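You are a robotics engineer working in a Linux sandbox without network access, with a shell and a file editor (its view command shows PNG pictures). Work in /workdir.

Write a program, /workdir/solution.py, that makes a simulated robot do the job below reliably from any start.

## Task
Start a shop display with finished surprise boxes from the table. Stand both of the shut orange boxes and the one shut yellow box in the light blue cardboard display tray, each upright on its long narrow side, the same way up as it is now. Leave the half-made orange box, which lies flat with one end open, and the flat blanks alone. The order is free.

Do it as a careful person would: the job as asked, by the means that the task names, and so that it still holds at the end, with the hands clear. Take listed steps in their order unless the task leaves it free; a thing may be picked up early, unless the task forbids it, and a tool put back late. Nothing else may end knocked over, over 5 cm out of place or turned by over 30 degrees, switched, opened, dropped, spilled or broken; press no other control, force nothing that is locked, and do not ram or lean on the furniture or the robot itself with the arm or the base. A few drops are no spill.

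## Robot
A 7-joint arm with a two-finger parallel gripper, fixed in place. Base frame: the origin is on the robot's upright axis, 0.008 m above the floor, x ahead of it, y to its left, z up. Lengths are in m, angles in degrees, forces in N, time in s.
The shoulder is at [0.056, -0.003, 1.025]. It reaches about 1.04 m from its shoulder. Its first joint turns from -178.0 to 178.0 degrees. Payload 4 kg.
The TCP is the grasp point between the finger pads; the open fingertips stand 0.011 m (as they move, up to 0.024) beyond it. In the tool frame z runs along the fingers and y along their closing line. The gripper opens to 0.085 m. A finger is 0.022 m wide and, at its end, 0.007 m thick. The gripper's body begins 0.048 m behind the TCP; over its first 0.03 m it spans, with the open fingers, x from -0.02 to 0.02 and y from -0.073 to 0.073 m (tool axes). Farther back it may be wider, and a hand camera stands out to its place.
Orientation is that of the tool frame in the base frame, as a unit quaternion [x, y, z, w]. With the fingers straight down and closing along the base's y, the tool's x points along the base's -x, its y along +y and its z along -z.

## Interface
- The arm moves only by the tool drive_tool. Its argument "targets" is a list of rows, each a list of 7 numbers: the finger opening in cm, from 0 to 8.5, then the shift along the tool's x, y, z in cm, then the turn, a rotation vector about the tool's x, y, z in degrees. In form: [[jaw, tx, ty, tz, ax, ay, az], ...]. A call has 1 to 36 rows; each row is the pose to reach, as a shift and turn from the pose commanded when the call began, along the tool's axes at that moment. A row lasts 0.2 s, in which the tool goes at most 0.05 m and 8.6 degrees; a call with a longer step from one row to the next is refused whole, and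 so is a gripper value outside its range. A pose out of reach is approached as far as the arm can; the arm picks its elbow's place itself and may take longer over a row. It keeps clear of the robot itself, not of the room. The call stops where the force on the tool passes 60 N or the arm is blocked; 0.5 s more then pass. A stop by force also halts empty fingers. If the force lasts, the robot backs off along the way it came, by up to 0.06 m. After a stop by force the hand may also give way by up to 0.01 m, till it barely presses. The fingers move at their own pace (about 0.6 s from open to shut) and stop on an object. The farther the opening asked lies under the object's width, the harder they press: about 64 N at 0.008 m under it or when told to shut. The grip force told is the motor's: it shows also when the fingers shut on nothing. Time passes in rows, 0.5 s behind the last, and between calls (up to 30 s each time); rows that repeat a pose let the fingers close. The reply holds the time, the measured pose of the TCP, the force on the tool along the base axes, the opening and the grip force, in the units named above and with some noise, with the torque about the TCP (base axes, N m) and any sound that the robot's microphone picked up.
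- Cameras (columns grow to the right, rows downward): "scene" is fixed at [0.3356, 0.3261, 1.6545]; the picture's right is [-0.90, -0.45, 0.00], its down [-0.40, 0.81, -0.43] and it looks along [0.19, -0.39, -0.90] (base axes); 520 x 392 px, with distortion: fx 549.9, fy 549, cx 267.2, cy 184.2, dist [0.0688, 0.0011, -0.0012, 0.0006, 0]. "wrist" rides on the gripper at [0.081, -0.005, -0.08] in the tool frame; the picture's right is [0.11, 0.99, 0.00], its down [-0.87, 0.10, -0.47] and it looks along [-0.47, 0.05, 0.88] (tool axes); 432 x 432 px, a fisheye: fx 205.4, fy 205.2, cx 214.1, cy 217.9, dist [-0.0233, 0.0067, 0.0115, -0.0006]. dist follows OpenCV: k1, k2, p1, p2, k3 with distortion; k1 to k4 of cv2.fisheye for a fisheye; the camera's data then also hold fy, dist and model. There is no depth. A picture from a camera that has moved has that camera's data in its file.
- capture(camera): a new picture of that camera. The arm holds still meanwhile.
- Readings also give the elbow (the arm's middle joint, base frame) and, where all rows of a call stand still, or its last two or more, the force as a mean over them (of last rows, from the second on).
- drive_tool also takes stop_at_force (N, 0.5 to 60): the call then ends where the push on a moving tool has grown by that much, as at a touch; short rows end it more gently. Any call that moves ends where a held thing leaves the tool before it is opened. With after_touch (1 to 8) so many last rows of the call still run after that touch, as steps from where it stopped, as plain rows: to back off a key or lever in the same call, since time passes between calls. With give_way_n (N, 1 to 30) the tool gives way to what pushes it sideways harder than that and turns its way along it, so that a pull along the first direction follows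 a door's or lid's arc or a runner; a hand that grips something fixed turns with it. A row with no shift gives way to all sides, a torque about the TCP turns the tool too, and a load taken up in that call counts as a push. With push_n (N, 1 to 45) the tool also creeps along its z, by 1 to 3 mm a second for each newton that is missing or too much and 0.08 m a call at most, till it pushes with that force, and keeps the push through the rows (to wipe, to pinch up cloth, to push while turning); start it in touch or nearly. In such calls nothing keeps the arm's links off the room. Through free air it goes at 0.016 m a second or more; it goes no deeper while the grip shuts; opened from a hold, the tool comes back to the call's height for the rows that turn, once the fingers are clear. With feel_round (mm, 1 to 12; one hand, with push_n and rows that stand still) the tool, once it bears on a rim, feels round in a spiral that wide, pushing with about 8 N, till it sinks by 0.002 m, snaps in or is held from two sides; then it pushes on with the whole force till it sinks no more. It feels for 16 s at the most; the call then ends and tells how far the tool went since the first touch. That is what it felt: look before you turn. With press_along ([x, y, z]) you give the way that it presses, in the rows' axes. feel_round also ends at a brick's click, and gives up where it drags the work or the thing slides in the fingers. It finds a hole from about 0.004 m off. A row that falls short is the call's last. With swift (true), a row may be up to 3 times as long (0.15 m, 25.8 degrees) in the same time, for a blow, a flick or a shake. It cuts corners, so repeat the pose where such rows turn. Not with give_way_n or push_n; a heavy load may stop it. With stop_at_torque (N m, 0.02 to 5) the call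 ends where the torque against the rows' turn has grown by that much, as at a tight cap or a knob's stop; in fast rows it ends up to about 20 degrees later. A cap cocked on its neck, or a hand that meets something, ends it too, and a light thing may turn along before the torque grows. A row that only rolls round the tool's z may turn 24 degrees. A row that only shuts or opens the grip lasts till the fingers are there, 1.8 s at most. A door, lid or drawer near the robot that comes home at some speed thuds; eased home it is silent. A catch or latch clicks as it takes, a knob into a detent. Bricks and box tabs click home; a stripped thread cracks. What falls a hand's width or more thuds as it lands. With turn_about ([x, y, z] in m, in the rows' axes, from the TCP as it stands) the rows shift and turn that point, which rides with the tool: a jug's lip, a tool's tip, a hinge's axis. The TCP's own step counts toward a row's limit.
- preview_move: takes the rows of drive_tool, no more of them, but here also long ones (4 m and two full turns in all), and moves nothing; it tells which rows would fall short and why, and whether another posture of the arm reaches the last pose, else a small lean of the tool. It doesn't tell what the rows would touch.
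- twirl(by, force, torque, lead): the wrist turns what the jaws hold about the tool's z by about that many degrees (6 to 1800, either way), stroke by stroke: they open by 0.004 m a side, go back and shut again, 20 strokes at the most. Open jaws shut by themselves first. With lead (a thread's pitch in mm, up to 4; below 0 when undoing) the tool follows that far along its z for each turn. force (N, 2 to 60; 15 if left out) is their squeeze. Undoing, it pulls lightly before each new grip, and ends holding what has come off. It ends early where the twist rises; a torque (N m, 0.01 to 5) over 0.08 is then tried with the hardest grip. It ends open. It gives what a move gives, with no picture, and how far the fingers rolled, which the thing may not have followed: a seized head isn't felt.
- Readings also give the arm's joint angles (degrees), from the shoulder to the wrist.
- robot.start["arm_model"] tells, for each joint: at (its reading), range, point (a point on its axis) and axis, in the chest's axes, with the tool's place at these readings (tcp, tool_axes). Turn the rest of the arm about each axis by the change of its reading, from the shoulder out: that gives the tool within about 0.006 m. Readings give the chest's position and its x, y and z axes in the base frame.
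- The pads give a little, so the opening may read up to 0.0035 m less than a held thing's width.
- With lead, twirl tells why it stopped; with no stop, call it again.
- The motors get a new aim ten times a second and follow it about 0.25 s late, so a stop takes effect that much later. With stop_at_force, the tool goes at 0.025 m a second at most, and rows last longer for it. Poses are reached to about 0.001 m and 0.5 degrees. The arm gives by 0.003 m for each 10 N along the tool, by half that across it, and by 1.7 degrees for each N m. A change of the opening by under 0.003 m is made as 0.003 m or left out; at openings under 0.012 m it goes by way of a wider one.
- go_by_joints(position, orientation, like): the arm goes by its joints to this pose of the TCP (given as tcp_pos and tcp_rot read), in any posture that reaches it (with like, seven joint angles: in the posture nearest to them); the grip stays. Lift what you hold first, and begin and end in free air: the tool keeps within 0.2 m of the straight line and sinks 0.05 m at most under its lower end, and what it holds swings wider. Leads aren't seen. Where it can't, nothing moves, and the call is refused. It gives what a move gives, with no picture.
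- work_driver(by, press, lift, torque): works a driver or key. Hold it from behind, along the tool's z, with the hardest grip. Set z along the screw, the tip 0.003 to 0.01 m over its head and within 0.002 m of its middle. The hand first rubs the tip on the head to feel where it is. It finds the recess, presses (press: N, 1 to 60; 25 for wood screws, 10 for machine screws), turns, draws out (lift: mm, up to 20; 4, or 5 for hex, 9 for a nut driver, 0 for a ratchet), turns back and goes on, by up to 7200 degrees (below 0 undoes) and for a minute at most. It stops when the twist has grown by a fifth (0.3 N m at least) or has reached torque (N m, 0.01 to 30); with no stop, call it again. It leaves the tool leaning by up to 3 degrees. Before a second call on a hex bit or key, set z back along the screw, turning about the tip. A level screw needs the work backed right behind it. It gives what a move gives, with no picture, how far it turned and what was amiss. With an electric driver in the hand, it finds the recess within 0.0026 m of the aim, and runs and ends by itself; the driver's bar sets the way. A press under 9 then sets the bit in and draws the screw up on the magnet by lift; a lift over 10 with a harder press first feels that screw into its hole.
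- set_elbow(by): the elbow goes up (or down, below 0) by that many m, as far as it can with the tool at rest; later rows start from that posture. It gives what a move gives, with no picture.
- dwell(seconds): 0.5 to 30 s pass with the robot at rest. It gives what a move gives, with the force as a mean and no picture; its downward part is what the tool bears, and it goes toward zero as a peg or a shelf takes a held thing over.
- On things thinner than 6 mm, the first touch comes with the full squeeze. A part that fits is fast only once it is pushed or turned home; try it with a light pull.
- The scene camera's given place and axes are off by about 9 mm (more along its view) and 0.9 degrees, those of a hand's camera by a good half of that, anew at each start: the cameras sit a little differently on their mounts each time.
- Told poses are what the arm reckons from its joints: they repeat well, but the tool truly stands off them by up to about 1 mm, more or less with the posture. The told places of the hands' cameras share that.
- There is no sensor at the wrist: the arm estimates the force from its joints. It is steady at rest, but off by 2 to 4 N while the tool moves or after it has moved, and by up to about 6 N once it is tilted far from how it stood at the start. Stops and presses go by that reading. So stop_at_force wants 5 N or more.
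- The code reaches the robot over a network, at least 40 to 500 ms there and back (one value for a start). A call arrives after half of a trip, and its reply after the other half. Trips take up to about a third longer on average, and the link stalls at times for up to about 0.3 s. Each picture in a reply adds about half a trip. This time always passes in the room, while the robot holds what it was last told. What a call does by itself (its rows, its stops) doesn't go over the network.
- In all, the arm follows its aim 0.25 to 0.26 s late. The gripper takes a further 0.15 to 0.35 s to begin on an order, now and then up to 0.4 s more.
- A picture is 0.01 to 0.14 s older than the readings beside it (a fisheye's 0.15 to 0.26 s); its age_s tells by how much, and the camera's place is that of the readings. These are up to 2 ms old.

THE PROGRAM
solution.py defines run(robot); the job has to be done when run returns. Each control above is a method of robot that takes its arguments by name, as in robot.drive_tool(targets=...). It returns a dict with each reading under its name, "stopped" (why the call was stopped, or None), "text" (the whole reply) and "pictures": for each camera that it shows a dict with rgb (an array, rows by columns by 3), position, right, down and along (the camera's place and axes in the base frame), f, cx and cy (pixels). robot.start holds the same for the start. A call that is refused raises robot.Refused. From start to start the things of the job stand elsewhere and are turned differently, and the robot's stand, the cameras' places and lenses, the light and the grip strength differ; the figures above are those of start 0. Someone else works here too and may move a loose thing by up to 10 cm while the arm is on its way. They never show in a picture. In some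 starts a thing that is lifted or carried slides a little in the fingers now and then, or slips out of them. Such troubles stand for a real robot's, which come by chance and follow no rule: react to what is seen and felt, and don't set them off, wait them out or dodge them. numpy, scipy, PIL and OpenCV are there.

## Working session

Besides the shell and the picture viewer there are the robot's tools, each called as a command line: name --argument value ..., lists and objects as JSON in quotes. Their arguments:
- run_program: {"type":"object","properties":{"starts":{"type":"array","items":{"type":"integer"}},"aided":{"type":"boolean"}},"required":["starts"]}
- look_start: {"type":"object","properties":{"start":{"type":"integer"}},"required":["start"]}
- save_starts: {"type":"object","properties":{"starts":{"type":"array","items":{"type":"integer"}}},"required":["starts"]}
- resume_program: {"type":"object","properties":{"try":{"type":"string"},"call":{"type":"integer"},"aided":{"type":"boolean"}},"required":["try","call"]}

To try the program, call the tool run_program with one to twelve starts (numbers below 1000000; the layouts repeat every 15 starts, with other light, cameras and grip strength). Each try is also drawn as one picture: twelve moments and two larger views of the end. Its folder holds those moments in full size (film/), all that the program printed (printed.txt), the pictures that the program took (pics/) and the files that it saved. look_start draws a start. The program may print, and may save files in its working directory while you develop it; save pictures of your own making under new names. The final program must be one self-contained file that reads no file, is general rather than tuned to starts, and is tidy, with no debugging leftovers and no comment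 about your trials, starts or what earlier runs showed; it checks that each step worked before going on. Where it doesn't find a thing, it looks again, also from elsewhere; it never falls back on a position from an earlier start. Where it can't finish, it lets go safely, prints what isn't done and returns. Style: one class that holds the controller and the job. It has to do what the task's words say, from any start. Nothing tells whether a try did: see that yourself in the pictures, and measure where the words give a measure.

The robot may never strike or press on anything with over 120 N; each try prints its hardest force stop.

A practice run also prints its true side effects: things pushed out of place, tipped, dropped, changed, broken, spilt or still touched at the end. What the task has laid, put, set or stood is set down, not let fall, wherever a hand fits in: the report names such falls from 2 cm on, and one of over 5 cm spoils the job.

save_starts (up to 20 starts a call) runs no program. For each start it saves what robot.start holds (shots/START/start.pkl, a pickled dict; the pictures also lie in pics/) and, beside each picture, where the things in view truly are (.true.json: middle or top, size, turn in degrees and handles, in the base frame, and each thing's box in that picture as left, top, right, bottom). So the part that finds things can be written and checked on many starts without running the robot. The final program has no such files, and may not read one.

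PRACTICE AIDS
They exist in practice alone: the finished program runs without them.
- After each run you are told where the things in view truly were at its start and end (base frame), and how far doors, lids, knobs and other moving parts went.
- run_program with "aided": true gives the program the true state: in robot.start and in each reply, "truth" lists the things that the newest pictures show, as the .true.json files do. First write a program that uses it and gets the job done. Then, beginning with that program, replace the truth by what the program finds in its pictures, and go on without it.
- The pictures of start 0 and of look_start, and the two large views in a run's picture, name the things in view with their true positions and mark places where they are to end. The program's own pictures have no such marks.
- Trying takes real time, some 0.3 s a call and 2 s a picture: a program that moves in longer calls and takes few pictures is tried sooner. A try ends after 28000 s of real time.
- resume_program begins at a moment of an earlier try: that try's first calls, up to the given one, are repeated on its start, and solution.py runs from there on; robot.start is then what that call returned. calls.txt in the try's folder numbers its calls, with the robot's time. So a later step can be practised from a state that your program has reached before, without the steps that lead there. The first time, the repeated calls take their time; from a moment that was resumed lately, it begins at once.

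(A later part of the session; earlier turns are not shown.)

run_program --starts '[1500,2716,3917,4128,5344,6560,7776,8992]'

```text
start 1500: the program ran to its end; ended at 222 s after 162 calls; force stops 0; side effects: none; picture: runs/035_start1500/film.png
truly, at the start (base frame, m): surprise box middle [0.552, 0.155, 0.774], turned -92.0 degrees; display tray top [0.659, 0.032, 0.743], turned -92.0 degrees; surprise box middle [0.587, 0.208, 0.774], turned -94.0 degrees; surprise box middle [0.524, 0.076, 0.774], turned -6.0 degrees; half-made box front panel middle [0.57, -0.136, 0.766], turned to 90.0 degrees (shut 1.0, open 179.0); half-made box barcode panel middle [0.542, -0.122, 0.755], turned to 90.0 degrees (shut 1.0, open 179.0); half-made box top lid tab middle [0.588, -0.102, 0.763], turned to 90.0 degrees (shut 0.0, open 90.0); half-made box bottom flap middle [0.545, -0.183, 0.767], turned to 90.0 degrees (shut 0.0, open 100.0); half-made box bottom left dust flap middle [0.519, -0.167, 0.756], turned to -0.0 degrees (shut -30.0, open 110.0); half-made box bottom flap tab middle [0.539, -0.196, 0.768], turned to 0.0 degrees (shut 0.0, open 90.0); half-made box top lid middle [0.591, -0.097, 0.754], turned to -0.0 degrees (shut 0.0, open 100.0); yellow surprise box lid middle [0.528, 0.121, 0.774], turned to 0.0 degrees (shut 0.0, open 100.0); leftmost orange flat box blank front panel middle [0.63, -0.127, 0.745], turned to 3.0 degrees (shut 1.0, open 179.0); rightmost orange flat box blank bottom flap middle [0.574, -0.223, 0.747], turned to 90.0 degrees (shut 0.0, open 100.0); rightmost orange flat box blank bottom flap tab middle [0.562, -0.231, 0.746], turned to 0.0 degrees (shut 0.0, open 90.0); display tray middle [0.659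, 0.032, 0.797], turned -92.0 degrees
truly, at the end (base frame, m): surprise box middle [0.655, -0.007, 0.776], turned -92.0 degrees; display tray top [0.659, 0.032, 0.743], turned -92.0 degrees; surprise box middle [0.658, 0.071, 0.776], turned 88.0 degrees; surprise box middle [0.656, 0.032, 0.776], turned -91.0 degrees; surprise box middle [0.675, 0.276, 0.774], turned -82.0 degrees; surprise box middle [0.669, 0.307, 0.774], turned -81.0 degrees; surprise box middle [0.565, 0.271, 0.774], turned -93.0 degrees; surprise box middle [0.663, 0.335, 0.774], turned -83.0 degrees; rightmost orange surprise box lid tab middle [0.619, 0.081, 0.776], turned to 90.0 degrees (shut 0.0, open 90.0); surprise box middle [0.567, 0.299, 0.774], turned -89.0 degrees; rightmost orange surprise box lid middle [0.613, 0.072, 0.776], turned to 0.0 degrees (shut 0.0, open 100.0); surprise box middle [0.565, 0.324, 0.774], turned -88.0 degrees; surprise box middle [0.663, 0.36, 0.774], turned -81.0 degrees; surprise box middle [0.566, 0.349, 0.774], turned -89.0 degrees; bottom green flat box blank bottom flap tab middle [0.782, 0.268, 0.745], turned to 0.0 degrees (shut 0.0, open 90.0); toy horse middle [0.771, 0.126, 0.746], turned -112.0 degrees
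truly, parts that move: half-made box front panel turns from 1 (shut) to 179 (open) degrees: 90 at the start, 90 to 90 on the way, 90 at the end; half-made box barcode panel turns from 1 (shut) to 179 (open) degrees: 90 at the start, 90 to 90 on the way, 90 at the end; half-made box top lid tab turns from 0 (shut) to 90 (open) degrees: 90 at the start, 90 to 90 on the way, 90 at the end; half-made box bottom flap turns from 0 (shut) to 100 (open) degrees: 90 at the start, 90 to 90 on the way, 90 at the end; half-made box bottom left dust flap turns from -30 (shut) to 110 (open) degrees: -0 at the start, -0 to -0 on the way, -0 at the end; half-made box bottom flap tab turns from 0 (shut) to 90 (open) degrees: 0 at the start, 0 to 0 on the way, 0 at the end; half-made box top lid turns from 0 (shut) to 100 (open) degrees: -0 at the start, -0 to -0 on the way, -0 at the end; yellow surprise box lid turns from 0 (shut) to 100 (open) degrees: 0 at the start, 0 to 0 on the way, 0 at the end
Done: all 3 boxes stand in the tray.

start 2716: the program ran to its end; ended at 309 s after 184 calls; force stops 0; side effects: none; picture: runs/035_start2716/film.png
truly, at the start (base frame, m): surprise box middle [0.605, 0.117, 0.773], turned -93.0 degrees; display tray top [0.71, -0.008, 0.742], turned -93.0 degrees; surprise box middle [0.693, 0.146, 0.773], turned -17.0 degrees; surprise box middle [0.568, -0.032, 0.773], turned -3.0 degrees; surprise box middle [0.621, 0.233, 0.773], turned -94.0 degrees; yellow surprise box lid middle [0.57, 0.014, 0.773], turned to 0.0 degrees (shut 0.0, open 100.0); surprise box middle [0.625, 0.261, 0.773], turned -90.0 degrees; toy car middle [0.594, 0.205, 0.746], turned -5.0 degrees; surprise box middle [0.623, 0.286, 0.773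], turned -89.0 degrees; surprise box middle [0.624, 0.311, 0.773], turned -90.0 degrees; surprise box middle [0.627, 0.335, 0.773], turned -90.0 degrees; surprise box middle [0.631, 0.362, 0.773], turned -90.0 degrees; surprise box middle [0.632, 0.388, 0.773], turned -91.0 degrees; surprise box middle [0.732, 0.236, 0.773], turned -83.0 degrees; surprise box middle [0.726, 0.266, 0.773], turned -82.0 degrees
truly, at the end (base frame, m): surprise box middle [0.703, -0.048, 0.774], turned -93.0 degrees; surprise box middle [0.707, -0.009, 0.774], turned -92.0 degrees; surprise box middle [0.71, 0.03, 0.774], turned -93.0 degrees; surprise box middle [0.732, 0.236, 0.773], turned -83.0 degrees; surprise box middle [0.726, 0.266, 0.773], turned -82.0 degrees; surprise box middle [0.721, 0.294, 0.773], turned -84.0 degrees; surprise box middle [0.621, 0.233, 0.773], turned -94.0 degrees; surprise box middle [0.625, 0.261, 0.773], turned -90.0 degrees; surprise box middle [0.722, 0.319, 0.773], turned -82.0 degrees; surprise box middle [0.623, 0.286, 0.773], turned -89.0 degrees; bottom green flat box blank bottom flap tab middle [0.839, 0.225, 0.743], turned to 0.0 degrees (shut 0.0, open 90.0); toy bicycle middle [0.849, 0.16, 0.743], turned -115.0 degrees; toy car middle [0.594, 0.205, 0.746], turned -5.0 degrees; surprise box middle [0.723, 0.344, 0.773], turned -82.0 degrees; second-from-top green flat box blank bottom flap t middle [0.855, 0.208, 0.746], turned to 0.0 degrees (shut 0.0, open 90.0); toy dinosaur middle [0.83, 0.092, 0.746], turned -110.0 degrees
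truly, parts that move: yellow surprise box lid turns from 0 (shut) to 100 (open) degrees: 0 at the start, 0 to 0 on the way, 0 at the end; half-made box barcode panel turns from 1 (shut) to 179 (open) degrees: 90 at the start, 90 to 90 on the way, 90 at the end; half-made box top lid tab turns from 0 (shut) to 90 (open) degrees: 90 at the start, 90 to 90 on the way, 90 at the end; half-made box front panel turns from 1 (shut) to 179 (open) degrees: 90 at the start, 90 to 90 on the way, 90 at the end; half-made box top lid turns from 0 (shut) to 100 (open) degrees: -0 at the start, -0 to -0 on the way, -0 at the end; half-made box bottom flap turns from 0 (shut) to 100 (open) degrees: 90 at the start, 90 to 90 on the way, 90 at the end; half-made box bottom flap tab turns from 0 (shut) to 90 (open) degrees: 0 at the start, 0 to 0 on the way, 0 at the end; half-made box side panel turns from 3 (shut) to 90 (open) degrees: 90 at the start, 90 to 90 on the way, 90 at the end
Done: all 3 boxes stand in the tray.

start 3917: the program ran to its end; ended at 236 s after 170 calls; force stops 0; side effects: none; picture: runs/035_start3917/film.png
truly, at the start (base frame, m): surprise box middle [0.673, 0.119, 0.78], turned -61.0 degrees; display tray top [0.722, -0.003, 0.749], turned -94.0 degrees; surprise box middle [0.644, 0.184, 0.78], turned -97.0 degrees; surprise box middle [0.58, -0.024, 0.78], turned -4.0 degrees; surprise box middle [0.637, 0.24, 0.78], turned -95.0 degrees; surprise box middle [0.641, 0.268, 0.78], turned -91.0 degrees; surprise box middle [0.64, 0.293, 0.78], turned -90.0 degrees; surprise box middle [0.641, 0.318, 0.78], turned -91.0 degrees; surprise box middle [0.645, 0.342, 0.78], turned -91.0 degrees; surprise box middle [0.649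, 0.369, 0.78], turned -91.0 degrees; surprise box middle [0.65, 0.395, 0.78], turned -92.0 degrees; surprise box middle [0.648, 0.42, 0.78], turned -92.0 degrees; yellow surprise box lid middle [0.582, 0.021, 0.78], turned to 0.0 degrees (shut 0.0, open 100.0); surprise box middle [0.65, 0.445, 0.78], turned -93.0 degrees
truly, at the end (base frame, m): surprise box middle [0.717, -0.041, 0.782], turned -94.0 degrees; surprise box middle [0.72, -0.002, 0.782], turned 87.0 degrees; surprise box middle [0.723, 0.034, 0.782], turned -93.0 degrees; surprise box middle [0.747, 0.241, 0.78], turned -84.0 degrees; surprise box middle [0.742, 0.271, 0.78], turned -83.0 degrees; surprise box middle [0.637, 0.24, 0.78], turned -95.0 degrees; surprise box middle [0.641, 0.268, 0.78], turned -91.0 degrees; surprise box middle [0.738, 0.3, 0.78], turned -85.0 degrees; toy car middle [0.802, 0.214, 0.753], turned 30.0 degrees; surprise box middle [0.64, 0.293, 0.78], turned -90.0 degrees; surprise box middle [0.739, 0.325, 0.78], turned -83.0 degrees; toy dinosaur middle [0.804, 0.11, 0.753], turned -106.0 degrees; surprise box middle [0.641, 0.318, 0.78], turned -91.0 degrees; rightmost orange surprise box lid tab middle [0.682, 0.008, 0.782], turned to 90.0 degrees (shut 0.0, open 90.0); surprise box middle [0.74, 0.349, 0.78], turned -83.0 degrees; surprise box middle [0.645, 0.342, 0.78], turned -91.0 degrees
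truly, parts that move: yellow surprise box lid turns from 0 (shut) to 100 (open) degrees: 0 at the start, 0 to 0 on the way, 0 at the end; half-made box barcode panel turns from 1 (shut) to 179 (open) degrees: 90 at the start, 90 to 90 on the way, 90 at the end; half-made box top lid tab turns from 0 (shut) to 90 (open) degrees: 90 at the start, 90 to 90 on the way, 90 at the end; half-made box front panel turns from 1 (shut) to 179 (open) degrees: 90 at the start, 90 to 90 on the way, 90 at the end; half-made box bottom left dust flap turns from -30 (shut) to 110 (open) degrees: -0 at the start, -0 to -0 on the way, -0 at the end; half-made box top lid turns from 0 (shut) to 100 (open) degrees: -0 at the start, -0 to -0 on the way, -0 at the end; half-made box bottom flap turns from 0 (shut) to 100 (open) degrees: 90 at the start, 90 to 90 on the way, 90 at the end; half-made box bottom flap tab turns from 0 (shut) to 90 (open) degrees: 0 at the start, 0 to 0 on the way, 0 at the end
Done: all 3 boxes stand in the tray.

start 4128: the program ran to its end; ended at 248 s after 167 calls; force stops 0; side effects: none; picture: runs/035_start4128/film.png
truly, at the start (base frame, m): surprise box middle [0.661, 0.138, 0.777], turned 81.0 degrees; display tray top [0.715, 0.011, 0.746], turned -90.0 degrees; surprise box middle [0.68, 0.202, 0.777], turned -95.0 degrees; surprise box middle [0.575, -0.018, 0.777], turned 0.0 degrees; half-made box barcode panel middle [0.602, -0.145, 0.758], turned to 90.0 degrees (shut 1.0, open 179.0); half-made box bottom flap tab middle [0.6, -0.219, 0.77], turned to 0.0 degrees (shut 0.0, open 90.0); half-made box bottom flap middle [0.607, -0.206, 0.77], turned to 90.0 degrees (shut 0.0, open 100.0); half-made box front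 panel middle [0.63, -0.159, 0.768], turned to 90.0 degrees (shut 1.0, open 179.0); yellow surprise box lid middle [0.575, 0.027, 0.777], turned to 0.0 degrees (shut 0.0, open 100.0); half-made box top lid tab middle [0.648, -0.124, 0.766], turned to 90.0 degrees (shut 0.0, open 90.0); half-made box top lid middle [0.65, -0.119, 0.757], turned to -0.0 degrees (shut 0.0, open 100.0); rightmost orange flat box blank bottom flap tab middle [0.625, -0.254, 0.749], turned to 0.0 degrees (shut 0.0, open 90.0); rightmost orange flat box blank bottom flap middle [0.636, -0.246, 0.749], turned to 90.0 degrees (shut 0.0, open 100.0); rightmost orange flat box blank front panel middle [0.679, -0.214, 0.75], turned to 8.0 degrees (shut 1.0, open 179.0); leftmost orange flat box blank front panel middle [0.69, -0.148, 0.747], turned to 3.0 degrees (shut 1.0, open 179.0); rightmost orange flat box blank top left dust flap middle [0.706, -0.166, 0.749], turned to -0.0 degrees (shut -30.0, open 110.0)
truly, at the end (base frame, m): surprise box middle [0.712, -0.025, 0.778], turned -90.0 degrees; surprise box middle [0.713, 0.012, 0.778], turned -90.0 degrees; surprise box middle [0.714, 0.048, 0.778], turned 90.0 degrees; surprise box middle [0.726, 0.256, 0.777], turned -80.0 degrees; surprise box middle [0.719, 0.286, 0.777], turned -79.0 degrees; surprise box middle [0.616, 0.249, 0.777], turned -91.0 degrees; surprise box middle [0.713, 0.314, 0.777], turned -81.0 degrees; surprise box middle [0.618, 0.277, 0.777], turned -87.0 degrees; yellow surprise box lid tab middle [0.674, 0.057, 0.778], turned to 90.0 degrees (shut 0.0, open 90.0); yellow surprise box lid middle [0.668, 0.048, 0.778], turned to 0.0 degrees (shut 0.0, open 100.0); surprise box middle [0.712, 0.339, 0.777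], turned -79.0 degrees; surprise box middle [0.615, 0.302, 0.777], turned -86.0 degrees; toy dinosaur middle [0.848, 0.164, 0.75], turned -76.0 degrees; bottom green flat box blank bottom flap tab middle [0.833, 0.25, 0.747], turned to 0.0 degrees (shut 0.0, open 90.0); second-from-top green flat box blank bottom flap t middle [0.85, 0.234, 0.75], turned to 0.0 degrees (shut 0.0, open 90.0); top green flat box blank bottom flap tab middle [0.857, 0.242, 0.752], turned to 0.0 degrees (shut 0.0, open 90.0)
truly, parts that move: half-made box barcode panel turns from 1 (shut) to 179 (open) degrees: 90 at the start, 90 to 90 on the way, 90 at the end; half-made box bottom flap tab turns from 0 (shut) to 90 (open) degrees: 0 at the start, 0 to 0 on the way, 0 at the end; half-made box bottom flap turns from 0 (shut) to 100 (open) degrees: 90 at the start, 90 to 90 on the way, 90 at the end; half-made box front panel turns from 1 (shut) to 179 (open) degrees: 90 at the start, 90 to 90 on the way, 90 at the end; yellow surprise box lid turns from 0 (shut) to 100 (open) degrees: 0 at the start, 0 to 0 on the way, 0 at the end; half-made box top lid tab turns from 0 (shut) to 90 (open) degrees: 90 at the start, 90 to 90 on the way, 90 at the end; half-made box top lid turns from 0 (shut) to 100 (open) degrees: -0 at the start, -0 to -0 on the way, -0 at the end; rightmost orange flat box blank bottom flap tab turns from 0 (shut) to 90 (open) degrees: 0 at the start, 0 to 0 on the way, 0 at the end
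Done: all 3 boxes stand in the tray.

start 5344: the program ran to its end; ended at 240 s after 181 calls; force stops 0; side effects: none; picture: runs/035_start5344/film.png
truly, at the start (base frame, m): surprise box middle [0.65, 0.196, 0.776], turned 121.0 degrees; display tray top [0.746, 0.08, 0.745], turned -85.0 degrees; surprise box middle [0.642, 0.253, 0.776], turned -88.0 degrees; surprise box middle [0.605, 0.064, 0.776], turned -178.0 degrees; leftmost orange surprise box lid middle [0.611, 0.173, 0.776], turned to -0.0 degrees (shut 0.0, open 100.0); surprise box middle [0.626, 0.308, 0.776], turned -86.0 degrees; surprise box middle [0.626, 0.336, 0.776], turned -82.0 degrees; surprise box middle [0.621, 0.361, 0.776], turned -81.0 degrees; surprise box middle [0.618, 0.386, 0.776], turned -82.0 degrees; surprise box middle [0.618, 0.41, 0.776], turned -82.0 degrees
truly, at the end (base frame, m): surprise box middle [0.749, 0.041, 0.777], turned 95.0 degrees; surprise box middle [0.745, 0.078, 0.777], turned 94.0 degrees; surprise box middle [0.74, 0.118, 0.777], turned 95.0 degrees; surprise box middle [0.735, 0.325, 0.776], turned -75.0 degrees; surprise box middle [0.725, 0.355, 0.776], turned -74.0 degrees; surprise box middle [0.626, 0.308, 0.776], turned -86.0 degrees; surprise box middle [0.626, 0.336, 0.776], turned -82.0 degrees; surprise box middle [0.717, 0.382, 0.776], turned -76.0 degrees; surprise box middle [0.621, 0.361, 0.776], turned -81.0 degrees; surprise box middle [0.714, 0.407, 0.776], turned -74.0 degrees; surprise box middle [0.618, 0.386, 0.776], turned -82.0 degrees; surprise box middle [0.712, 0.432, 0.776], turned -74.0 degrees; surprise box middle [0.618, 0.41, 0.776], turned -82.0 degrees; surprise box middle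 [0.71, 0.456, 0.776], turned -76.0 degrees; surprise box middle [0.618, 0.437, 0.776], turned -82.0 degrees; yellow surprise box lid tab middle [0.7, 0.123, 0.777], turned to 90.0 degrees (shut 0.0, open 90.0)
truly, parts that move: leftmost orange surprise box lid turns from 0 (shut) to 100 (open) degrees: -0 at the start, -0 to -0 on the way, 0 at the end; half-made box barcode panel turns from 1 (shut) to 179 (open) degrees: 90 at the start, 90 to 90 on the way, 90 at the end; half-made box front panel turns from 1 (shut) to 179 (open) degrees: 90 at the start, 90 to 90 on the way, 90 at the end; half-made box top lid tab turns from 0 (shut) to 90 (open) degrees: 90 at the start, 90 to 90 on the way, 90 at the end; half-made box bottom flap turns from 0 (shut) to 100 (open) degrees: 90 at the start, 90 to 90 on the way, 90 at the end; half-made box bottom flap tab turns from 0 (shut) to 90 (open) degrees: 0 at the start, 0 to 0 on the way, 0 at the end; half-made box top lid turns from 0 (shut) to 100 (open) degrees: -0 at the start, -0 to -0 on the way, -0 at the end; rightmost orange surprise box lid turns from 0 (shut) to 100 (open) degrees: 0 at the start, 0 to 0 on the way, 0 at the end
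Done: all 3 boxes stand in the tray.

start 6560: the program ran to its end; ended at 233 s after 174 calls; force stops 0; side effects: none; picture: runs/035_start6560/film.png
truly, at the start (base frame, m): surprise box middle [0.597, 0.176, 0.778], turned -85.0 degrees; display tray top [0.674, 0.044, 0.747], turned -88.0 degrees; surprise box middle [0.577, 0.221, 0.778], turned -91.0 degrees; surprise box middle [0.547, 0.056, 0.778], turned -18.0 degrees; surprise box middle [0.564, 0.276, 0.778], turned -89.0 degrees; surprise box middle [0.565, 0.304, 0.778], turned -85.0 degrees
truly, at the end (base frame, m): surprise box middle [0.671, 0.081, 0.78], turned -88.0 degrees; surprise box middle [0.674, 0.042, 0.78], turned 92.0 degrees; surprise box middle [0.675, 0.003, 0.78], turned -88.0 degrees; surprise box middle [0.673, 0.289, 0.778], turned -78.0 degrees; toy car middle [0.656, 0.248, 0.751], turned -15.0 degrees; rightmost orange surprise box lid middle [0.629, 0.04, 0.78], turned to 0.0 degrees (shut 0.0, open 100.0); display tray middle [0.674, 0.042, 0.801], turned -88.0 degrees; toy dinosaur middle [0.766, 0.194, 0.751], turned -53.0 degrees; surprise box middle [0.665, 0.319, 0.778], turned -77.0 degrees; surprise box middle [0.564, 0.276, 0.778], turned -89.0 degrees; toy bottle middle [0.787, 0.112, 0.752], turned 6.0 degrees; toy horse middle [0.792, 0.139, 0.75], turned -98.0 degrees; surprise box middle [0.565, 0.304, 0.778], turned -85.0 degrees; surprise box middle [0.658, 0.346, 0.778], turned -79.0 degrees; toy bicycle middle [0.813, 0.2, 0.748], turned -108.0 degrees; toy football middle [0.832, 0.158, 0.755], turned -88.0 degrees
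truly, parts that move: half-made box barcode panel turns from 1 (shut) to 179 (open) degrees: 90 at the start, 90 to 90 on the way, 90 at the end; half-made box top lid tab turns from 0 (shut) to 90 (open) degrees: 90 at the start, 90 to 90 on the way, 90 at the end; half-made box front panel turns from 1 (shut) to 179 (open) degrees: 90 at the start, 90 to 90 on the way, 90 at the end; half-made box top lid turns from 0 (shut) to 100 (open) degrees: -0 at the start, -0 to -0 on the way, -0 at the end; half-made box bottom flap turns from 0 (shut) to 100 (open) degrees: 90 at the start, 90 to 90 on the way, 90 at the end; half-made box bottom flap tab turns from 0 (shut) to 90 (open) degrees: 0 at the start, 0 to 0 on the way, 0 at the end; yellow surprise box lid turns from 0 (shut) to 100 (open) degrees: 0 at the start, 0 to 0 on the way, 0 at the end; rightmost green surprise box lid turns from 0 (shut) to 100 (open) degrees: 0 at the start, 0 to 0 on the way, 0 at the end
Done: all 3 boxes stand in the tray.

start 7776: the program ran to its end; ended at 221 s after 164 calls; force stops 0; side effects: none; picture: runs/035_start7776/film.png
truly, at the start (base frame, m): surprise box middle [0.534, 0.167, 0.779], turned -84.0 degrees; display tray top [0.656, 0.058, 0.748], turned -84.0 degrees; surprise box middle [0.575, 0.208, 0.779], turned -78.0 degrees; surprise box middle [0.52, 0.014, 0.779], turned 6.0 degrees; surprise box middle [0.526, 0.337, 0.779], turned -80.0 degrees; surprise box middle [0.523, 0.362, 0.779], turned -81.0 degrees; surprise box middle [0.531, 0.312, 0.779], turned -81.0 degrees; surprise box middle [0.523, 0.386, 0.779], turned -81.0 degrees; surprise box middle [0.532, 0.284, 0.779], turned -85.0 degrees; surprise box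 middle [0.522, 0.413, 0.779], turned -81.0 degrees; surprise box middle [0.52, 0.439, 0.779], turned -82.0 degrees; toy car middle [0.509, 0.266, 0.752], turned 4.0 degrees; surprise box middle [0.513, 0.463, 0.779], turned -82.0 degrees; surprise box middle [0.511, 0.488, 0.779], turned -83.0 degrees; surprise box middle [0.511, 0.512, 0.779], turned -84.0 degrees; surprise box middle [0.509, 0.537, 0.779], turned -84.0 degrees
truly, at the end (base frame, m): surprise box middle [0.655, 0.057, 0.781], turned 96.0 degrees; surprise box middle [0.658, 0.02, 0.781], turned -84.0 degrees; surprise box middle [0.651, 0.095, 0.781], turned -84.0 degrees; leftmost orange surprise box lid middle [0.61, 0.052, 0.781], turned to 0.0 degrees (shut 0.0, open 100.0); display tray middle [0.656, 0.059, 0.8], turned -84.0 degrees; surprise box middle [0.532, 0.284, 0.779], turned -85.0 degrees; surprise box middle [0.641, 0.303, 0.779], turned -74.0 degrees; toy car middle [0.653, 0.264, 0.752], turned 65.0 degrees; surprise box middle [0.531, 0.312, 0.779], turned -81.0 degrees; surprise box middle [0.631, 0.332, 0.779], turned -73.0 degrees; toy car middle [0.509, 0.266, 0.752], turned 4.0 degrees; toy dinosaur middle [0.728, 0.236, 0.752], turned -110.0 degrees; toy horse middle [0.754, 0.138, 0.751], turned -80.0 degrees; surprise box middle [0.526, 0.337, 0.779], turned -80.0 degrees; surprise box middle [0.622, 0.359, 0.779], turned -75.0 degrees; toy bicycle middle [0.77, 0.197, 0.749], turned -72.0 degrees
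truly, parts that move: yellow surprise box lid turns from 0 (shut) to 100 (open) degrees: 0 at the start, 0 to 0 on the way, 0 at the end; half-made box barcode panel turns from 1 (shut) to 179 (open) degrees: 90 at the start, 90 to 90 on the way, 90 at the end; half-made box top lid tab turns from 0 (shut) to 90 (open) degrees: 90 at the start, 90 to 90 on the way, 90 at the end; half-made box front panel turns from 1 (shut) to 179 (open) degrees: 90 at the start, 90 to 90 on the way, 90 at the end; half-made box top lid turns from 0 (shut) to 100 (open) degrees: -0 at the start, -0 to -0 on the way, -0 at the end; half-made box bottom left dust flap turns from -30 (shut) to 110 (open) degrees: -0 at the start, -0 to -0 on the way, -0 at the end; half-made box bottom flap turns from 0 (shut) to 100 (open) degrees: 90 at the start, 90 to 90 on the way, 90 at the end; half-made box bottom flap tab turns from 0 (shut) to 90 (open) degrees: 0 at the start, 0 to 0 on the way, 0 at the end
Done: all 3 boxes stand in the tray.

start 8992: the program ran to its end; ended at 239 s after 162 calls; force stops 0; side effects: none; picture: runs/035_start8992/film.png
truly, at the start (base frame, m): surprise box middle [0.574, 0.143, 0.784], turned 70.0 degrees; display tray top [0.664, 0.022, 0.753], turned -88.0 degrees; surprise box middle [0.567, 0.199, 0.784], turned -91.0 degrees; surprise box middle [0.525, -0.014, 0.784], turned 2.0 degrees; leftmost orange surprise box lid middle [0.532, 0.158, 0.784], turned to -0.0 degrees (shut 0.0, open 100.0); yellow surprise box lid middle [0.523, 0.031, 0.784], turned to 0.0 degrees (shut 0.0, open 100.0); surprise box middle [0.554, 0.255, 0.784], turned -89.0 degrees; surprise box middle [0.555, 0.283, 0.784], turned -85.0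 degrees; surprise box middle [0.551, 0.308, 0.784], turned -84.0 degrees; surprise box middle [0.55, 0.333, 0.784], turned -85.0 degrees; surprise box middle [0.551, 0.357, 0.784], turned -85.0 degrees; surprise box middle [0.664, 0.267, 0.784], turned -78.0 degrees; surprise box middle [0.656, 0.297, 0.784], turned -77.0 degrees; surprise box middle [0.552, 0.384, 0.784], turned -85.0 degrees; display tray middle [0.664, 0.022, 0.804], turned -88.0 degrees; surprise box middle [0.648, 0.324, 0.784], turned -79.0 degrees
truly, at the end (base frame, m): surprise box middle [0.663, -0.016, 0.785], turned -88.0 degrees; surprise box middle [0.662, 0.021, 0.785], turned 93.0 degrees; surprise box middle [0.659, 0.059, 0.785], turned -87.0 degrees; surprise box middle [0.664, 0.267, 0.784], turned -78.0 degrees; surprise box middle [0.656, 0.297, 0.784], turned -77.0 degrees; surprise box middle [0.554, 0.255, 0.784], turned -89.0 degrees; surprise box middle [0.555, 0.283, 0.784], turned -85.0 degrees; surprise box middle [0.648, 0.324, 0.784], turned -79.0 degrees; surprise box middle [0.551, 0.308, 0.784], turned -84.0 degrees; surprise box middle [0.646, 0.349, 0.784], turned -77.0 degrees; toy horse middle [0.746, 0.147, 0.755], turned -47.0 degrees; surprise box middle [0.55, 0.333, 0.784], turned -85.0 degrees; rightmost orange surprise box lid tab middle [0.622, 0.027, 0.785], turned to 90.0 degrees (shut 0.0, open 90.0); toy bicycle middle [0.775, 0.2, 0.753], turned -108.0 degrees; surprise box middle [0.645, 0.374, 0.784], turned -77.0 degrees; rightmost orange surprise box lid middle [0.616, 0.018, 0.785], turned to 0.0 degrees (shut 0.0, open 100.0)
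truly, parts that move: leftmost orange surprise box lid turns from 0 (shut) to 100 (open) degrees: -0 at the start, -0 to -0 on the way, 0 at the end; yellow surprise box lid turns from 0 (shut) to 100 (open) degrees: 0 at the start, 0 to 0 on the way, 0 at the end; half-made box barcode panel turns from 1 (shut) to 179 (open) degrees: 90 at the start, 90 to 90 on the way, 90 at the end; half-made box top lid tab turns from 0 (shut) to 90 (open) degrees: 90 at the start, 90 to 90 on the way, 90 at the end; half-made box front panel turns from 1 (shut) to 179 (open) degrees: 90 at the start, 90 to 90 on the way, 90 at the end; half-made box top lid turns from 0 (shut) to 100 (open) degrees: -0 at the start, -0 to -0 on the way, -0 at the end; half-made box bottom flap turns from 0 (shut) to 100 (open) degrees: 90 at the start, 90 to 90 on the way, 90 at the end; half-made box bottom flap tab turns from 0 (shut) to 90 (open) degrees: 0 at the start, 0 to 0 on the way, 0 at the end
Done: all 3 boxes stand in the tray.
```

```bash
cd /workdir && md5sum solution.py main.py && python3 -c "print([n%15 for n in (10208,21414,32635,43841,55062,66283,77489)])"
```

```text
23581f5c85c2ec4dbc83ac79a6de3a7d  solution.py
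23581f5c85c2ec4dbc83ac79a6de3a7d  main.py
[8, 9, 10, 11, 12, 13, 14]
```

run_program --starts '[10208,21414,32635,43841,55062,66283,77489]'

```text
start 10208: the program ran to its end; ended at 248 s after 172 calls; force stops 0; side effects: none; picture: runs/036_start10208/film.png
truly, at the start (base frame, m): surprise box middle [0.548, 0.111, 0.786], turned -89.0 degrees; display tray top [0.661, -0.007, 0.755], turned -89.0 degrees; surprise box middle [0.544, 0.157, 0.786], turned 79.0 degrees; surprise box middle [0.53, 0.003, 0.786], turned 17.0 degrees; half-made box bottom left dust flap middle [0.53, -0.212, 0.768], turned to -0.0 degrees (shut -30.0, open 110.0); half-made box bottom flap middle [0.557, -0.227, 0.779], turned to 90.0 degrees (shut 0.0, open 100.0); half-made box bottom flap tab middle [0.551, -0.24, 0.779], turned to 0.0 degrees (shut 0.0, open 90.0); half-made box barcode panel middle [0.551, -0.166, 0.766], turned to 90.0 degrees (shut 1.0, open 179.0); half-made box front panel middle [0.58, -0.179, 0.777], turned to 90.0 degrees (shut 1.0, open 179.0); half-made box top lid tab middle [0.596, -0.143, 0.775], turned to 90.0 degrees (shut 0.0, open 90.0); half-made box top lid middle [0.599, -0.138, 0.766], turned to -0.0 degrees (shut 0.0, open 100.0); yellow surprise box lid middle [0.517, 0.046, 0.786], turned to 0.0 degrees (shut 0.0, open 100.0); rightmost orange flat box blank bottom flap tab middle [0.576, -0.274, 0.758], turned to 0.0 degrees (shut 0.0, open 90.0); rightmost orange flat box blank bottom flap middle [0.587, -0.266, 0.758], turned to 90.0 degrees (shut 0.0, open 100.0); leftmost orange flat box blank front panel middle [0.64, -0.166, 0.756], turned to 3.0 degrees (shut 1.0, open 179.0); rightmost orange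 flat box blank front panel middle [0.629, -0.233, 0.759], turned to 8.0 degrees (shut 1.0, open 179.0)
truly, at the end (base frame, m): surprise box middle [0.658, 0.032, 0.787], turned -89.0 degrees; display tray top [0.661, -0.007, 0.755], turned -89.0 degrees; surprise box middle [0.658, -0.007, 0.787], turned -89.0 degrees; surprise box middle [0.659, -0.046, 0.787], turned -89.0 degrees; display tray middle [0.661, -0.007, 0.81], turned -89.0 degrees; surprise box middle [0.556, 0.228, 0.786], turned -90.0 degrees; surprise box middle [0.666, 0.238, 0.786], turned -79.0 degrees; surprise box middle [0.557, 0.256, 0.786], turned -86.0 degrees; surprise box middle [0.658, 0.268, 0.786], turned -78.0 degrees; surprise box middle [0.554, 0.281, 0.786], turned -85.0 degrees; toy horse middle [0.781, 0.085, 0.758], turned -99.0 degrees; surprise box middle [0.652, 0.296, 0.786], turned -80.0 degrees; toy dinosaur middle [0.781, 0.139, 0.759], turned -124.0 degrees; surprise box middle [0.553, 0.306, 0.786], turned -86.0 degrees; surprise box middle [0.65, 0.321, 0.786], turned -78.0 degrees; toy football middle [0.821, 0.103, 0.762], turned -89.0 degrees
truly, parts that move: half-made box bottom left dust flap turns from -30 (shut) to 110 (open) degrees: -0 at the start, -0 to -0 on the way, -0 at the end; half-made box bottom flap turns from 0 (shut) to 100 (open) degrees: 90 at the start, 90 to 90 on the way, 90 at the end; half-made box bottom flap tab turns from 0 (shut) to 90 (open) degrees: 0 at the start, 0 to 0 on the way, 0 at the end; half-made box barcode panel turns from 1 (shut) to 179 (open) degrees: 90 at the start, 90 to 90 on the way, 90 at the end; half-made box front panel turns from 1 (shut) to 179 (open) degrees: 90 at the start, 90 to 90 on the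 way, 90 at the end; half-made box top lid tab turns from 0 (shut) to 90 (open) degrees: 90 at the start, 90 to 90 on the way, 90 at the end; half-made box top lid turns from 0 (shut) to 100 (open) degrees: -0 at the start, -0 to -0 on the way, -0 at the end; yellow surprise box lid turns from 0 (shut) to 100 (open) degrees: 0 at the start, 0 to 0 on the way, 0 at the end
Done: all 3 boxes stand in the tray.

start 21414: the program ran to its end; ended at 248 s after 172 calls; force stops 0; side effects: none; picture: runs/036_start21414/film.png
truly, at the start (base frame, m): surprise box middle [0.648, 0.109, 0.792], turned 105.0 degrees; display tray top [0.72, -0.015, 0.761], turned -92.0 degrees; surprise box middle [0.636, 0.168, 0.792], turned -95.0 degrees; surprise box middle [0.58, -0.042, 0.792], turned -2.0 degrees; leftmost orange surprise box lid middle [0.604, 0.097, 0.792], turned to -0.0 degrees (shut 0.0, open 100.0)
truly, at the end (base frame, m): surprise box middle [0.718, -0.054, 0.793], turned 88.0 degrees; surprise box middle [0.718, -0.015, 0.793], turned 89.0 degrees; surprise box middle [0.718, 0.024, 0.793], turned -92.0 degrees; rightmost green surprise box lid middle [0.671, 0.223, 0.792], turned to 0.0 degrees (shut 0.0, open 100.0); surprise box middle [0.736, 0.229, 0.792], turned -82.0 degrees; surprise box middle [0.73, 0.26, 0.792], turned -81.0 degrees; surprise box middle [0.626, 0.224, 0.792], turned -93.0 degrees; surprise box middle [0.629, 0.252, 0.792], turned -89.0 degrees; surprise box middle [0.725, 0.288, 0.792], turned -83.0 degrees; surprise box middle [0.627, 0.277, 0.792], turned -88.0 degrees; surprise box middle [0.724, 0.313, 0.792], turned -81.0 degrees; surprise box middle [0.627, 0.302, 0.792], turned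 -89.0 degrees; surprise box middle [0.725, 0.338, 0.792], turned -81.0 degrees; surprise box middle [0.63, 0.326, 0.792], turned -89.0 degrees; surprise box middle [0.726, 0.362, 0.792], turned -83.0 degrees; surprise box middle [0.633, 0.353, 0.792], turned -89.0 degrees
truly, parts that move: leftmost orange surprise box lid turns from 0 (shut) to 100 (open) degrees: -0 at the start, -0 to -0 on the way, 0 at the end; half-made box barcode panel turns from 1 (shut) to 179 (open) degrees: 90 at the start, 90 to 90 on the way, 90 at the end; half-made box top lid tab turns from 0 (shut) to 90 (open) degrees: 90 at the start, 90 to 90 on the way, 90 at the end; half-made box front panel turns from 1 (shut) to 179 (open) degrees: 90 at the start, 90 to 90 on the way, 90 at the end; rightmost green surprise box lid turns from 0 (shut) to 100 (open) degrees: 0 at the start, 0 to 0 on the way, 0 at the end; yellow surprise box lid turns from 0 (shut) to 100 (open) degrees: 0 at the start, 0 to 0 on the way, 0 at the end; rightmost green surprise box lid tab turns from 0 (shut) to 90 (open) degrees: 90 at the start, 90 to 90 on the way, 90 at the end; half-made box top lid turns from 0 (shut) to 100 (open) degrees: -0 at the start, -0 to -0 on the way, -0 at the end
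Done: all 3 boxes stand in the tray.

start 32635: the program ran to its end; ended at 268 s after 160 calls; force stops 0; side effects: none; picture: runs/036_start32635/film.png
truly, at the start (base frame, m): surprise box middle [0.613, 0.14, 0.789], turned 83.0 degrees; display tray top [0.705, 0.011, 0.758], turned -90.0 degrees; surprise box middle [0.614, 0.191, 0.789], turned -93.0 degrees; surprise box middle [0.565, -0.021, 0.789], turned 0.0 degrees; half-made box bottom flap tab middle [0.593, -0.221, 0.782], turned to 0.0 degrees (shut 0.0, open 90.0); half-made box bottom flap middle [0.599, -0.208, 0.781], turned to 90.0 degrees (shut 0.0, open 100.0); rightmost orange flat box blank bottom flap tab middle [0.617, -0.256, 0.761], turned to 0.0 degrees (shut 0.0, open 90.0); rightmost orange flat box blank bottom flap middle [0.629, -0.247, 0.761], turned to 90.0 degrees (shut 0.0, open 100.0); rightmost orange flat box blank bottom right dust  middle [0.655, -0.278, 0.759], turned to 0.0 degrees (shut -30.0, open 110.0); half-made box front panel middle [0.622, -0.16, 0.78], turned to 90.0 degrees (shut 1.0, open 179.0); half-made box barcode panel middle [0.594, -0.147, 0.769], turned to 90.0 degrees (shut 1.0, open 179.0); small tray middle [0.675, -0.4, 0.769], turned -99.0 degrees; rightmost orange flat box blank front panel middle [0.671, -0.215, 0.762], turned to 8.0 degrees (shut 1.0, open 179.0); half-made box top lid tab middle [0.639, -0.125, 0.778], turned to 90.0 degrees (shut 0.0, open 90.0); rightmost orange flat box blank side panel middle [0.695, -0.247, 0.76], turned to 8.0 degrees (shut 3.0, open 90.0); half-made box top lid middle [0.642, -0.12, 0.769], turned to -0.0 degrees (shut 0.0, open 100.0)
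truly, at the end (base frame, m): surprise box middle [0.703, -0.028, 0.79], turned -90.0 degrees; surprise box middle [0.702, 0.011, 0.79], turned -89.0 degrees; surprise box middle [0.704, 0.049, 0.79], turned 91.0 degrees; surprise box middle [0.713, 0.256, 0.789], turned -80.0 degrees; surprise box middle [0.706, 0.285, 0.789], turned -79.0 degrees; surprise box middle [0.603, 0.247, 0.789], turned -91.0 degrees; surprise box middle [0.605, 0.275, 0.789], turned -87.0 degrees; surprise box middle [0.7, 0.313, 0.789], turned -81.0 degrees; yellow surprise box lid middle [0.658, 0.048, 0.79], turned to 0.0 degrees (shut 0.0, open 100.0); surprise box middle [0.602, 0.3, 0.789], turned -86.0 degrees; surprise box middle [0.698, 0.338, 0.789], turned -79.0 degrees; toy dinosaur middle [0.799, 0.166, 0.762], turned -65.0 degrees; surprise box middle [0.601, 0.325, 0.789], turned -87.0 degrees; surprise box middle [0.698, 0.363, 0.789], turned -79.0 degrees; toy bicycle middle [0.827, 0.17, 0.758], turned -79.0 degrees; bottom green flat box blank bottom flap tab middle [0.821, 0.25, 0.759], turned to 0.0 degrees (shut 0.0, open 90.0)
truly, parts that move: half-made box bottom flap tab turns from 0 (shut) to 90 (open) degrees: 0 at the start, 0 to 0 on the way, 0 at the end; half-made box bottom flap turns from 0 (shut) to 100 (open) degrees: 90 at the start, 90 to 90 on the way, 90 at the end; rightmost orange flat box blank bottom flap tab turns from 0 (shut) to 90 (open) degrees: 0 at the start, 0 to 0 on the way, 0 at the end; rightmost orange flat box blank bottom flap turns from 0 (shut) to 100 (open) degrees: 90 at the start, 90 to 90 on the way, 90 at the end; rightmost orange flat box blank bottom right dust  turns from -30 (shut) to 110 (open) degrees: 0 at the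 start, 0 to 0 on the way, 0 at the end; half-made box front panel turns from 1 (shut) to 179 (open) degrees: 90 at the start, 90 to 90 on the way, 90 at the end; half-made box barcode panel turns from 1 (shut) to 179 (open) degrees: 90 at the start, 90 to 90 on the way, 90 at the end; rightmost orange flat box blank front panel turns from 1 (shut) to 179 (open) degrees: 8 at the start, 8 to 8 on the way, 8 at the end
Done: all 3 boxes stand in the tray.

start 43841: the program ran to its end; ended at 283 s after 178 calls; force stops 0; side effects: none; picture: runs/036_start43841/film.png
truly, at the start (base frame, m): surprise box middle [0.61, 0.165, 0.782], turned 84.0 degrees; display tray top [0.709, 0.041, 0.751], turned -89.0 degrees; surprise box middle [0.617, 0.221, 0.782], turned -92.0 degrees; surprise box middle [0.581, 0.076, 0.782], turned 30.0 degrees
truly, at the end (base frame, m): surprise box middle [0.708, 0.041, 0.784], turned -88.0 degrees; display tray top [0.709, 0.041, 0.751], turned -89.0 degrees; surprise box middle [0.707, 0.082, 0.784], turned -89.0 degrees; surprise box middle [0.709, 0.0, 0.784], turned -89.0 degrees; surprise box middle [0.715, 0.286, 0.782], turned -79.0 degrees; surprise box middle [0.708, 0.316, 0.782], turned -78.0 degrees; surprise box middle [0.605, 0.277, 0.782], turned -90.0 degrees; surprise box middle [0.607, 0.305, 0.782], turned -86.0 degrees; surprise box middle [0.701, 0.344, 0.782], turned -80.0 degrees; surprise box middle [0.604, 0.33, 0.782], turned -85.0 degrees; surprise box middle [0.7, 0.369, 0.782], turned -78.0 degrees; surprise box middle [0.603, 0.355, 0.782], turned -86.0 degrees; toy dinosaur middle [0.822, 0.194, 0.755], turned -133.0 degrees; surprise box middle [0.7, 0.394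, 0.782], turned -78.0 degrees; bottom green flat box blank bottom flap tab middle [0.823, 0.282, 0.752], turned to 0.0 degrees (shut 0.0, open 90.0); surprise box middle [0.605, 0.379, 0.782], turned -86.0 degrees
truly, parts that move: yellow surprise box lid turns from 0 (shut) to 100 (open) degrees: 0 at the start, 0 to 0 on the way, 0 at the end; leftmost orange surprise box lid turns from 0 (shut) to 100 (open) degrees: -0 at the start, -0 to -0 on the way, -0 at the end; half-made box barcode panel turns from 1 (shut) to 179 (open) degrees: 90 at the start, 90 to 90 on the way, 90 at the end; half-made box top lid tab turns from 0 (shut) to 90 (open) degrees: 90 at the start, 90 to 90 on the way, 90 at the end; half-made box front panel turns from 1 (shut) to 179 (open) degrees: 90 at the start, 90 to 90 on the way, 90 at the end; half-made box bottom flap turns from 0 (shut) to 100 (open) degrees: 90 at the start, 90 to 90 on the way, 90 at the end; half-made box top lid turns from 0 (shut) to 100 (open) degrees: -0 at the start, -0 to -0 on the way, -0 at the end; half-made box bottom flap tab turns from 0 (shut) to 90 (open) degrees: 0 at the start, 0 to 0 on the way, 0 at the end
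Done: all 3 boxes stand in the tray.

start 55062: the program ran to its end; ended at 303 s after 183 calls; force stops 0; side effects: none; picture: runs/036_start55062/film.png
truly, at the start (base frame, m): surprise box middle [0.678, 0.104, 0.773], turned -75.0 degrees; display tray top [0.733, -0.023, 0.742], turned -90.0 degrees; surprise box middle [0.699, 0.181, 0.773], turned -91.0 degrees; surprise box middle [0.615, -0.04, 0.773], turned -32.0 degrees; half-made box bottom flap tab middle [0.619, -0.253, 0.766], turned to 0.0 degrees (shut 0.0, open 90.0); half-made box bottom flap middle [0.625, -0.24, 0.765], turned to 90.0 degrees (shut 0.0, open 100.0)
truly, at the end (base frame, m): surprise box middle [0.733, -0.065, 0.775], turned -90.0 degrees; surprise box middle [0.733, -0.024, 0.775], turned 90.0 degrees; surprise box middle [0.733, 0.018, 0.775], turned -90.0 degrees; surprise box middle [0.743, 0.222, 0.773], turned -80.0 degrees; surprise box middle [0.736, 0.252, 0.773], turned -79.0 degrees; surprise box middle [0.73, 0.28, 0.773], turned -81.0 degrees; surprise box middle [0.729, 0.305, 0.773], turned -79.0 degrees; surprise box middle [0.633, 0.215, 0.773], turned -91.0 degrees; surprise box middle [0.635, 0.243, 0.773], turned -87.0 degrees; surprise box middle [0.632, 0.268, 0.773], turned -86.0 degrees; surprise box middle [0.729, 0.33, 0.773], turned -79.0 degrees; surprise box middle [0.632, 0.293, 0.773], turned -87.0 degrees; surprise box middle [0.729, 0.354, 0.773], turned -81.0 degrees; surprise box middle [0.634, 0.317, 0.773], turned -87.0 degrees; bottom green flat box blank bottom flap tab middle [0.851, 0.216, 0.743], turned to 0.0 degrees (shut 0.0, open 90.0); surprise box middle [0.636, 0.344, 0.773], turned -87.0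 degrees
truly, parts that move: half-made box bottom flap tab turns from 0 (shut) to 90 (open) degrees: 0 at the start, 0 to 0 on the way, 0 at the end; half-made box bottom flap turns from 0 (shut) to 100 (open) degrees: 90 at the start, 90 to 90 on the way, 90 at the end; half-made box barcode panel turns from 1 (shut) to 179 (open) degrees: 90 at the start, 90 to 90 on the way, 90 at the end; half-made box top lid tab turns from 0 (shut) to 90 (open) degrees: 90 at the start, 90 to 90 on the way, 90 at the end; half-made box front panel turns from 1 (shut) to 179 (open) degrees: 90 at the start, 90 to 90 on the way, 90 at the end; half-made box top lid turns from 0 (shut) to 100 (open) degrees: -0 at the start, -0 to -0 on the way, -0 at the end; yellow surprise box lid turns from 0 (shut) to 100 (open) degrees: 0 at the start, 0 to 0 on the way, 0 at the end; second-from-left green surprise box lid tab turns from 0 (shut) to 90 (open) degrees: 90 at the start, 90 to 90 on the way, 90 at the end
Done: all 3 boxes stand in the tray.

start 66283: the program ran to its end; ended at 223 s after 176 calls; force stops 0; side effects: none; picture: runs/036_start66283/film.png
truly, at the start (base frame, m): surprise box middle [0.638, 0.12, 0.774], turned -91.0 degrees; display tray top [0.747, -0.002, 0.743], turned -91.0 degrees; surprise box middle [0.66, 0.181, 0.774], turned -94.0 degrees; surprise box middle [0.605, -0.066, 0.774], turned 177.0 degrees; half-made box bottom flap tab middle [0.629, -0.231, 0.768], turned to 0.0 degrees (shut 0.0, open 90.0); half-made box bottom flap middle [0.636, -0.218, 0.767], turned to 90.0 degrees (shut 0.0, open 100.0); half-made box barcode panel middle [0.632, -0.157, 0.755], turned to 90.0 degrees (shut 1.0, open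 179.0); half-made box front panel middle [0.66, -0.171, 0.766], turned to 90.0 degrees (shut 1.0, open 179.0); half-made box top lid tab middle [0.678, -0.136, 0.764], turned to 90.0 degrees (shut 0.0, open 90.0); half-made box top lid middle [0.68, -0.131, 0.754], turned to -0.0 degrees (shut 0.0, open 100.0)
truly, at the end (base frame, m): surprise box middle [0.744, -0.041, 0.776], turned -91.0 degrees; surprise box middle [0.745, 0.0, 0.776], turned -91.0 degrees; surprise box middle [0.745, 0.037, 0.776], turned 89.0 degrees; surprise box middle [0.76, 0.243, 0.774], turned -81.0 degrees; surprise box middle [0.753, 0.273, 0.774], turned -80.0 degrees; surprise box middle [0.65, 0.237, 0.774], turned -92.0 degrees; surprise box middle [0.652, 0.265, 0.774], turned -88.0 degrees; surprise box middle [0.748, 0.301, 0.774], turned -82.0 degrees; surprise box middle [0.65, 0.29, 0.774], turned -87.0 degrees; surprise box middle [0.747, 0.326, 0.774], turned -80.0 degrees; surprise box middle [0.65, 0.315, 0.774], turned -88.0 degrees; surprise box middle [0.748, 0.351, 0.774], turned -80.0 degrees; surprise box middle [0.652, 0.339, 0.774], turned -88.0 degrees; surprise box middle [0.748, 0.375, 0.774], turned -82.0 degrees; surprise box middle [0.655, 0.366, 0.774], turned -88.0 degrees; yellow surprise box lid tab middle [0.706, 0.047, 0.776], turned to 90.0 degrees (shut 0.0, open 90.0)
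truly, parts that move: half-made box bottom flap tab turns from 0 (shut) to 90 (open) degrees: 0 at the start, 0 to 0 on the way, 0 at the end; half-made box bottom flap turns from 0 (shut) to 100 (open) degrees: 90 at the start, 90 to 90 on the way, 90 at the end; half-made box barcode panel turns from 1 (shut) to 179 (open) degrees: 90 at the start, 90 to 90 on the way, 90 at the end; half-made box front panel turns from 1 (shut) to 179 (open) degrees: 90 at the start, 90 to 90 on the way, 90 at the end; half-made box top lid tab turns from 0 (shut) to 90 (open) degrees: 90 at the start, 90 to 90 on the way, 90 at the end; half-made box top lid turns from 0 (shut) to 100 (open) degrees: -0 at the start, -0 to -0 on the way, -0 at the end; leftmost orange surprise box lid turns from 0 (shut) to 100 (open) degrees: -0 at the start, -0 to -0 on the way, 0 at the end; rightmost orange surprise box lid turns from 0 (shut) to 100 (open) degrees: 0 at the start, 0 to 0 on the way, 0 at the end
Done: all 3 boxes stand in the tray.

start 77489: the program ran to its end; ended at 242 s after 174 calls; force stops 0; side effects: none; picture: runs/036_start77489/film.png
truly, at the start (base frame, m): surprise box middle [0.674, 0.068, 0.78], turned -93.0 degrees; display tray top [0.719, -0.067, 0.749], turned -96.0 degrees; surprise box middle [0.626, 0.113, 0.78], turned -98.0 degrees; surprise box middle [0.576, -0.082, 0.78], turned -6.0 degrees; half-made box barcode panel middle [0.591, -0.211, 0.761], turned to 90.0 degrees (shut 1.0, open 179.0); half-made box front panel middle [0.617, -0.227, 0.772], turned to 90.0 degrees (shut 1.0, open 179.0); half-made box bottom flap middle [0.589, -0.272, 0.773], turned to 90.0 degrees (shut 0.0, open 100.0); half-made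 box bottom flap tab middle [0.582, -0.284, 0.774], turned to 0.0 degrees (shut 0.0, open 90.0); display tray middle [0.719, -0.067, 0.8], turned -96.0 degrees; leftmost orange flat box blank front panel middle [0.678, -0.222, 0.751], turned to 3.0 degrees (shut 1.0, open 179.0); rightmost orange flat box blank bottom flap tab middle [0.602, -0.322, 0.752], turned to 0.0 degrees (shut 0.0, open 90.0); rightmost orange flat box blank bottom flap middle [0.614, -0.315, 0.753], turned to 90.0 degrees (shut 0.0, open 100.0); rightmost orange flat box blank top left dust flap middle [0.692, -0.243, 0.753], turned to -0.0 degrees (shut -30.0, open 110.0); rightmost orange flat box blank front panel middle [0.66, -0.287, 0.754], turned to 8.0 degrees (shut 1.0, open 179.0); surprise box middle [0.644, 0.179, 0.78], turned -97.0 degrees; leftmost orange flat box blank top left dust flap middle [0.725, -0.193, 0.749], turned to -0.0 degrees (shut -30.0, open 110.0)
truly, at the end (base frame, m): surprise box middle [0.717, -0.07, 0.782], turned -97.0 degrees; surprise box middle [0.714, -0.109, 0.782], turned 84.0 degrees; surprise box middle [0.722, -0.032, 0.782], turned -96.0 degrees; surprise box middle [0.754, 0.176, 0.78], turned -86.0 degrees; display tray middle [0.719, -0.069, 0.8], turned -96.0 degrees; toy horse middle [0.83, 0.019, 0.752], turned -105.0 degrees; toy bicycle middle [0.831, 0.088, 0.75], turned -52.0 degrees; surprise box middle [0.75, 0.206, 0.78], turned -85.0 degrees; toy bottle middle [0.845, -0.027, 0.754], turned 26.0 degrees; rightmost orange surprise box lid tab middle [0.675, -0.096, 0.782], turned to 90.0 degrees (shut 0.0, open 90.0); toy dinosaur middle [0.868, 0.059, 0.753], turned -80.0 degrees; surprise box middle [0.644, 0.179, 0.78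], turned -97.0 degrees; rightmost orange surprise box lid middle [0.669, -0.105, 0.782], turned to 0.0 degrees (shut 0.0, open 100.0); toy football middle [0.891, 0.023, 0.757], turned -96.0 degrees; toy spade middle [0.886, 0.034, 0.751], turned -96.0 degrees; surprise box middle [0.747, 0.235, 0.78], turned -87.0 degrees
truly, parts that move: half-made box barcode panel turns from 1 (shut) to 179 (open) degrees: 90 at the start, 90 to 90 on the way, 90 at the end; half-made box front panel turns from 1 (shut) to 179 (open) degrees: 90 at the start, 90 to 90 on the way, 90 at the end; half-made box bottom flap turns from 0 (shut) to 100 (open) degrees: 90 at the start, 90 to 90 on the way, 90 at the end; half-made box bottom flap tab turns from 0 (shut) to 90 (open) degrees: 0 at the start, 0 to 0 on the way, 0 at the end; leftmost orange flat box blank front panel turns from 1 (shut) to 179 (open) degrees: 3 at the start, 3 to 3 on the way, 3 at the end; rightmost orange flat box blank bottom flap tab turns from 0 (shut) to 90 (open) degrees: 0 at the start, 0 to 0 on the way, 0 at the end; rightmost orange flat box blank bottom flap turns from 0 (shut) to 100 (open) degrees: 90 at the start, 90 to 90 on the way, 90 at the end; rightmost orange flat box blank top left dust flap turns from -30 (shut) to 110 (open) degrees: -0 at the start, -0 to -0 on the way, -0 at the end
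Done: all 3 boxes stand in the tray.
```

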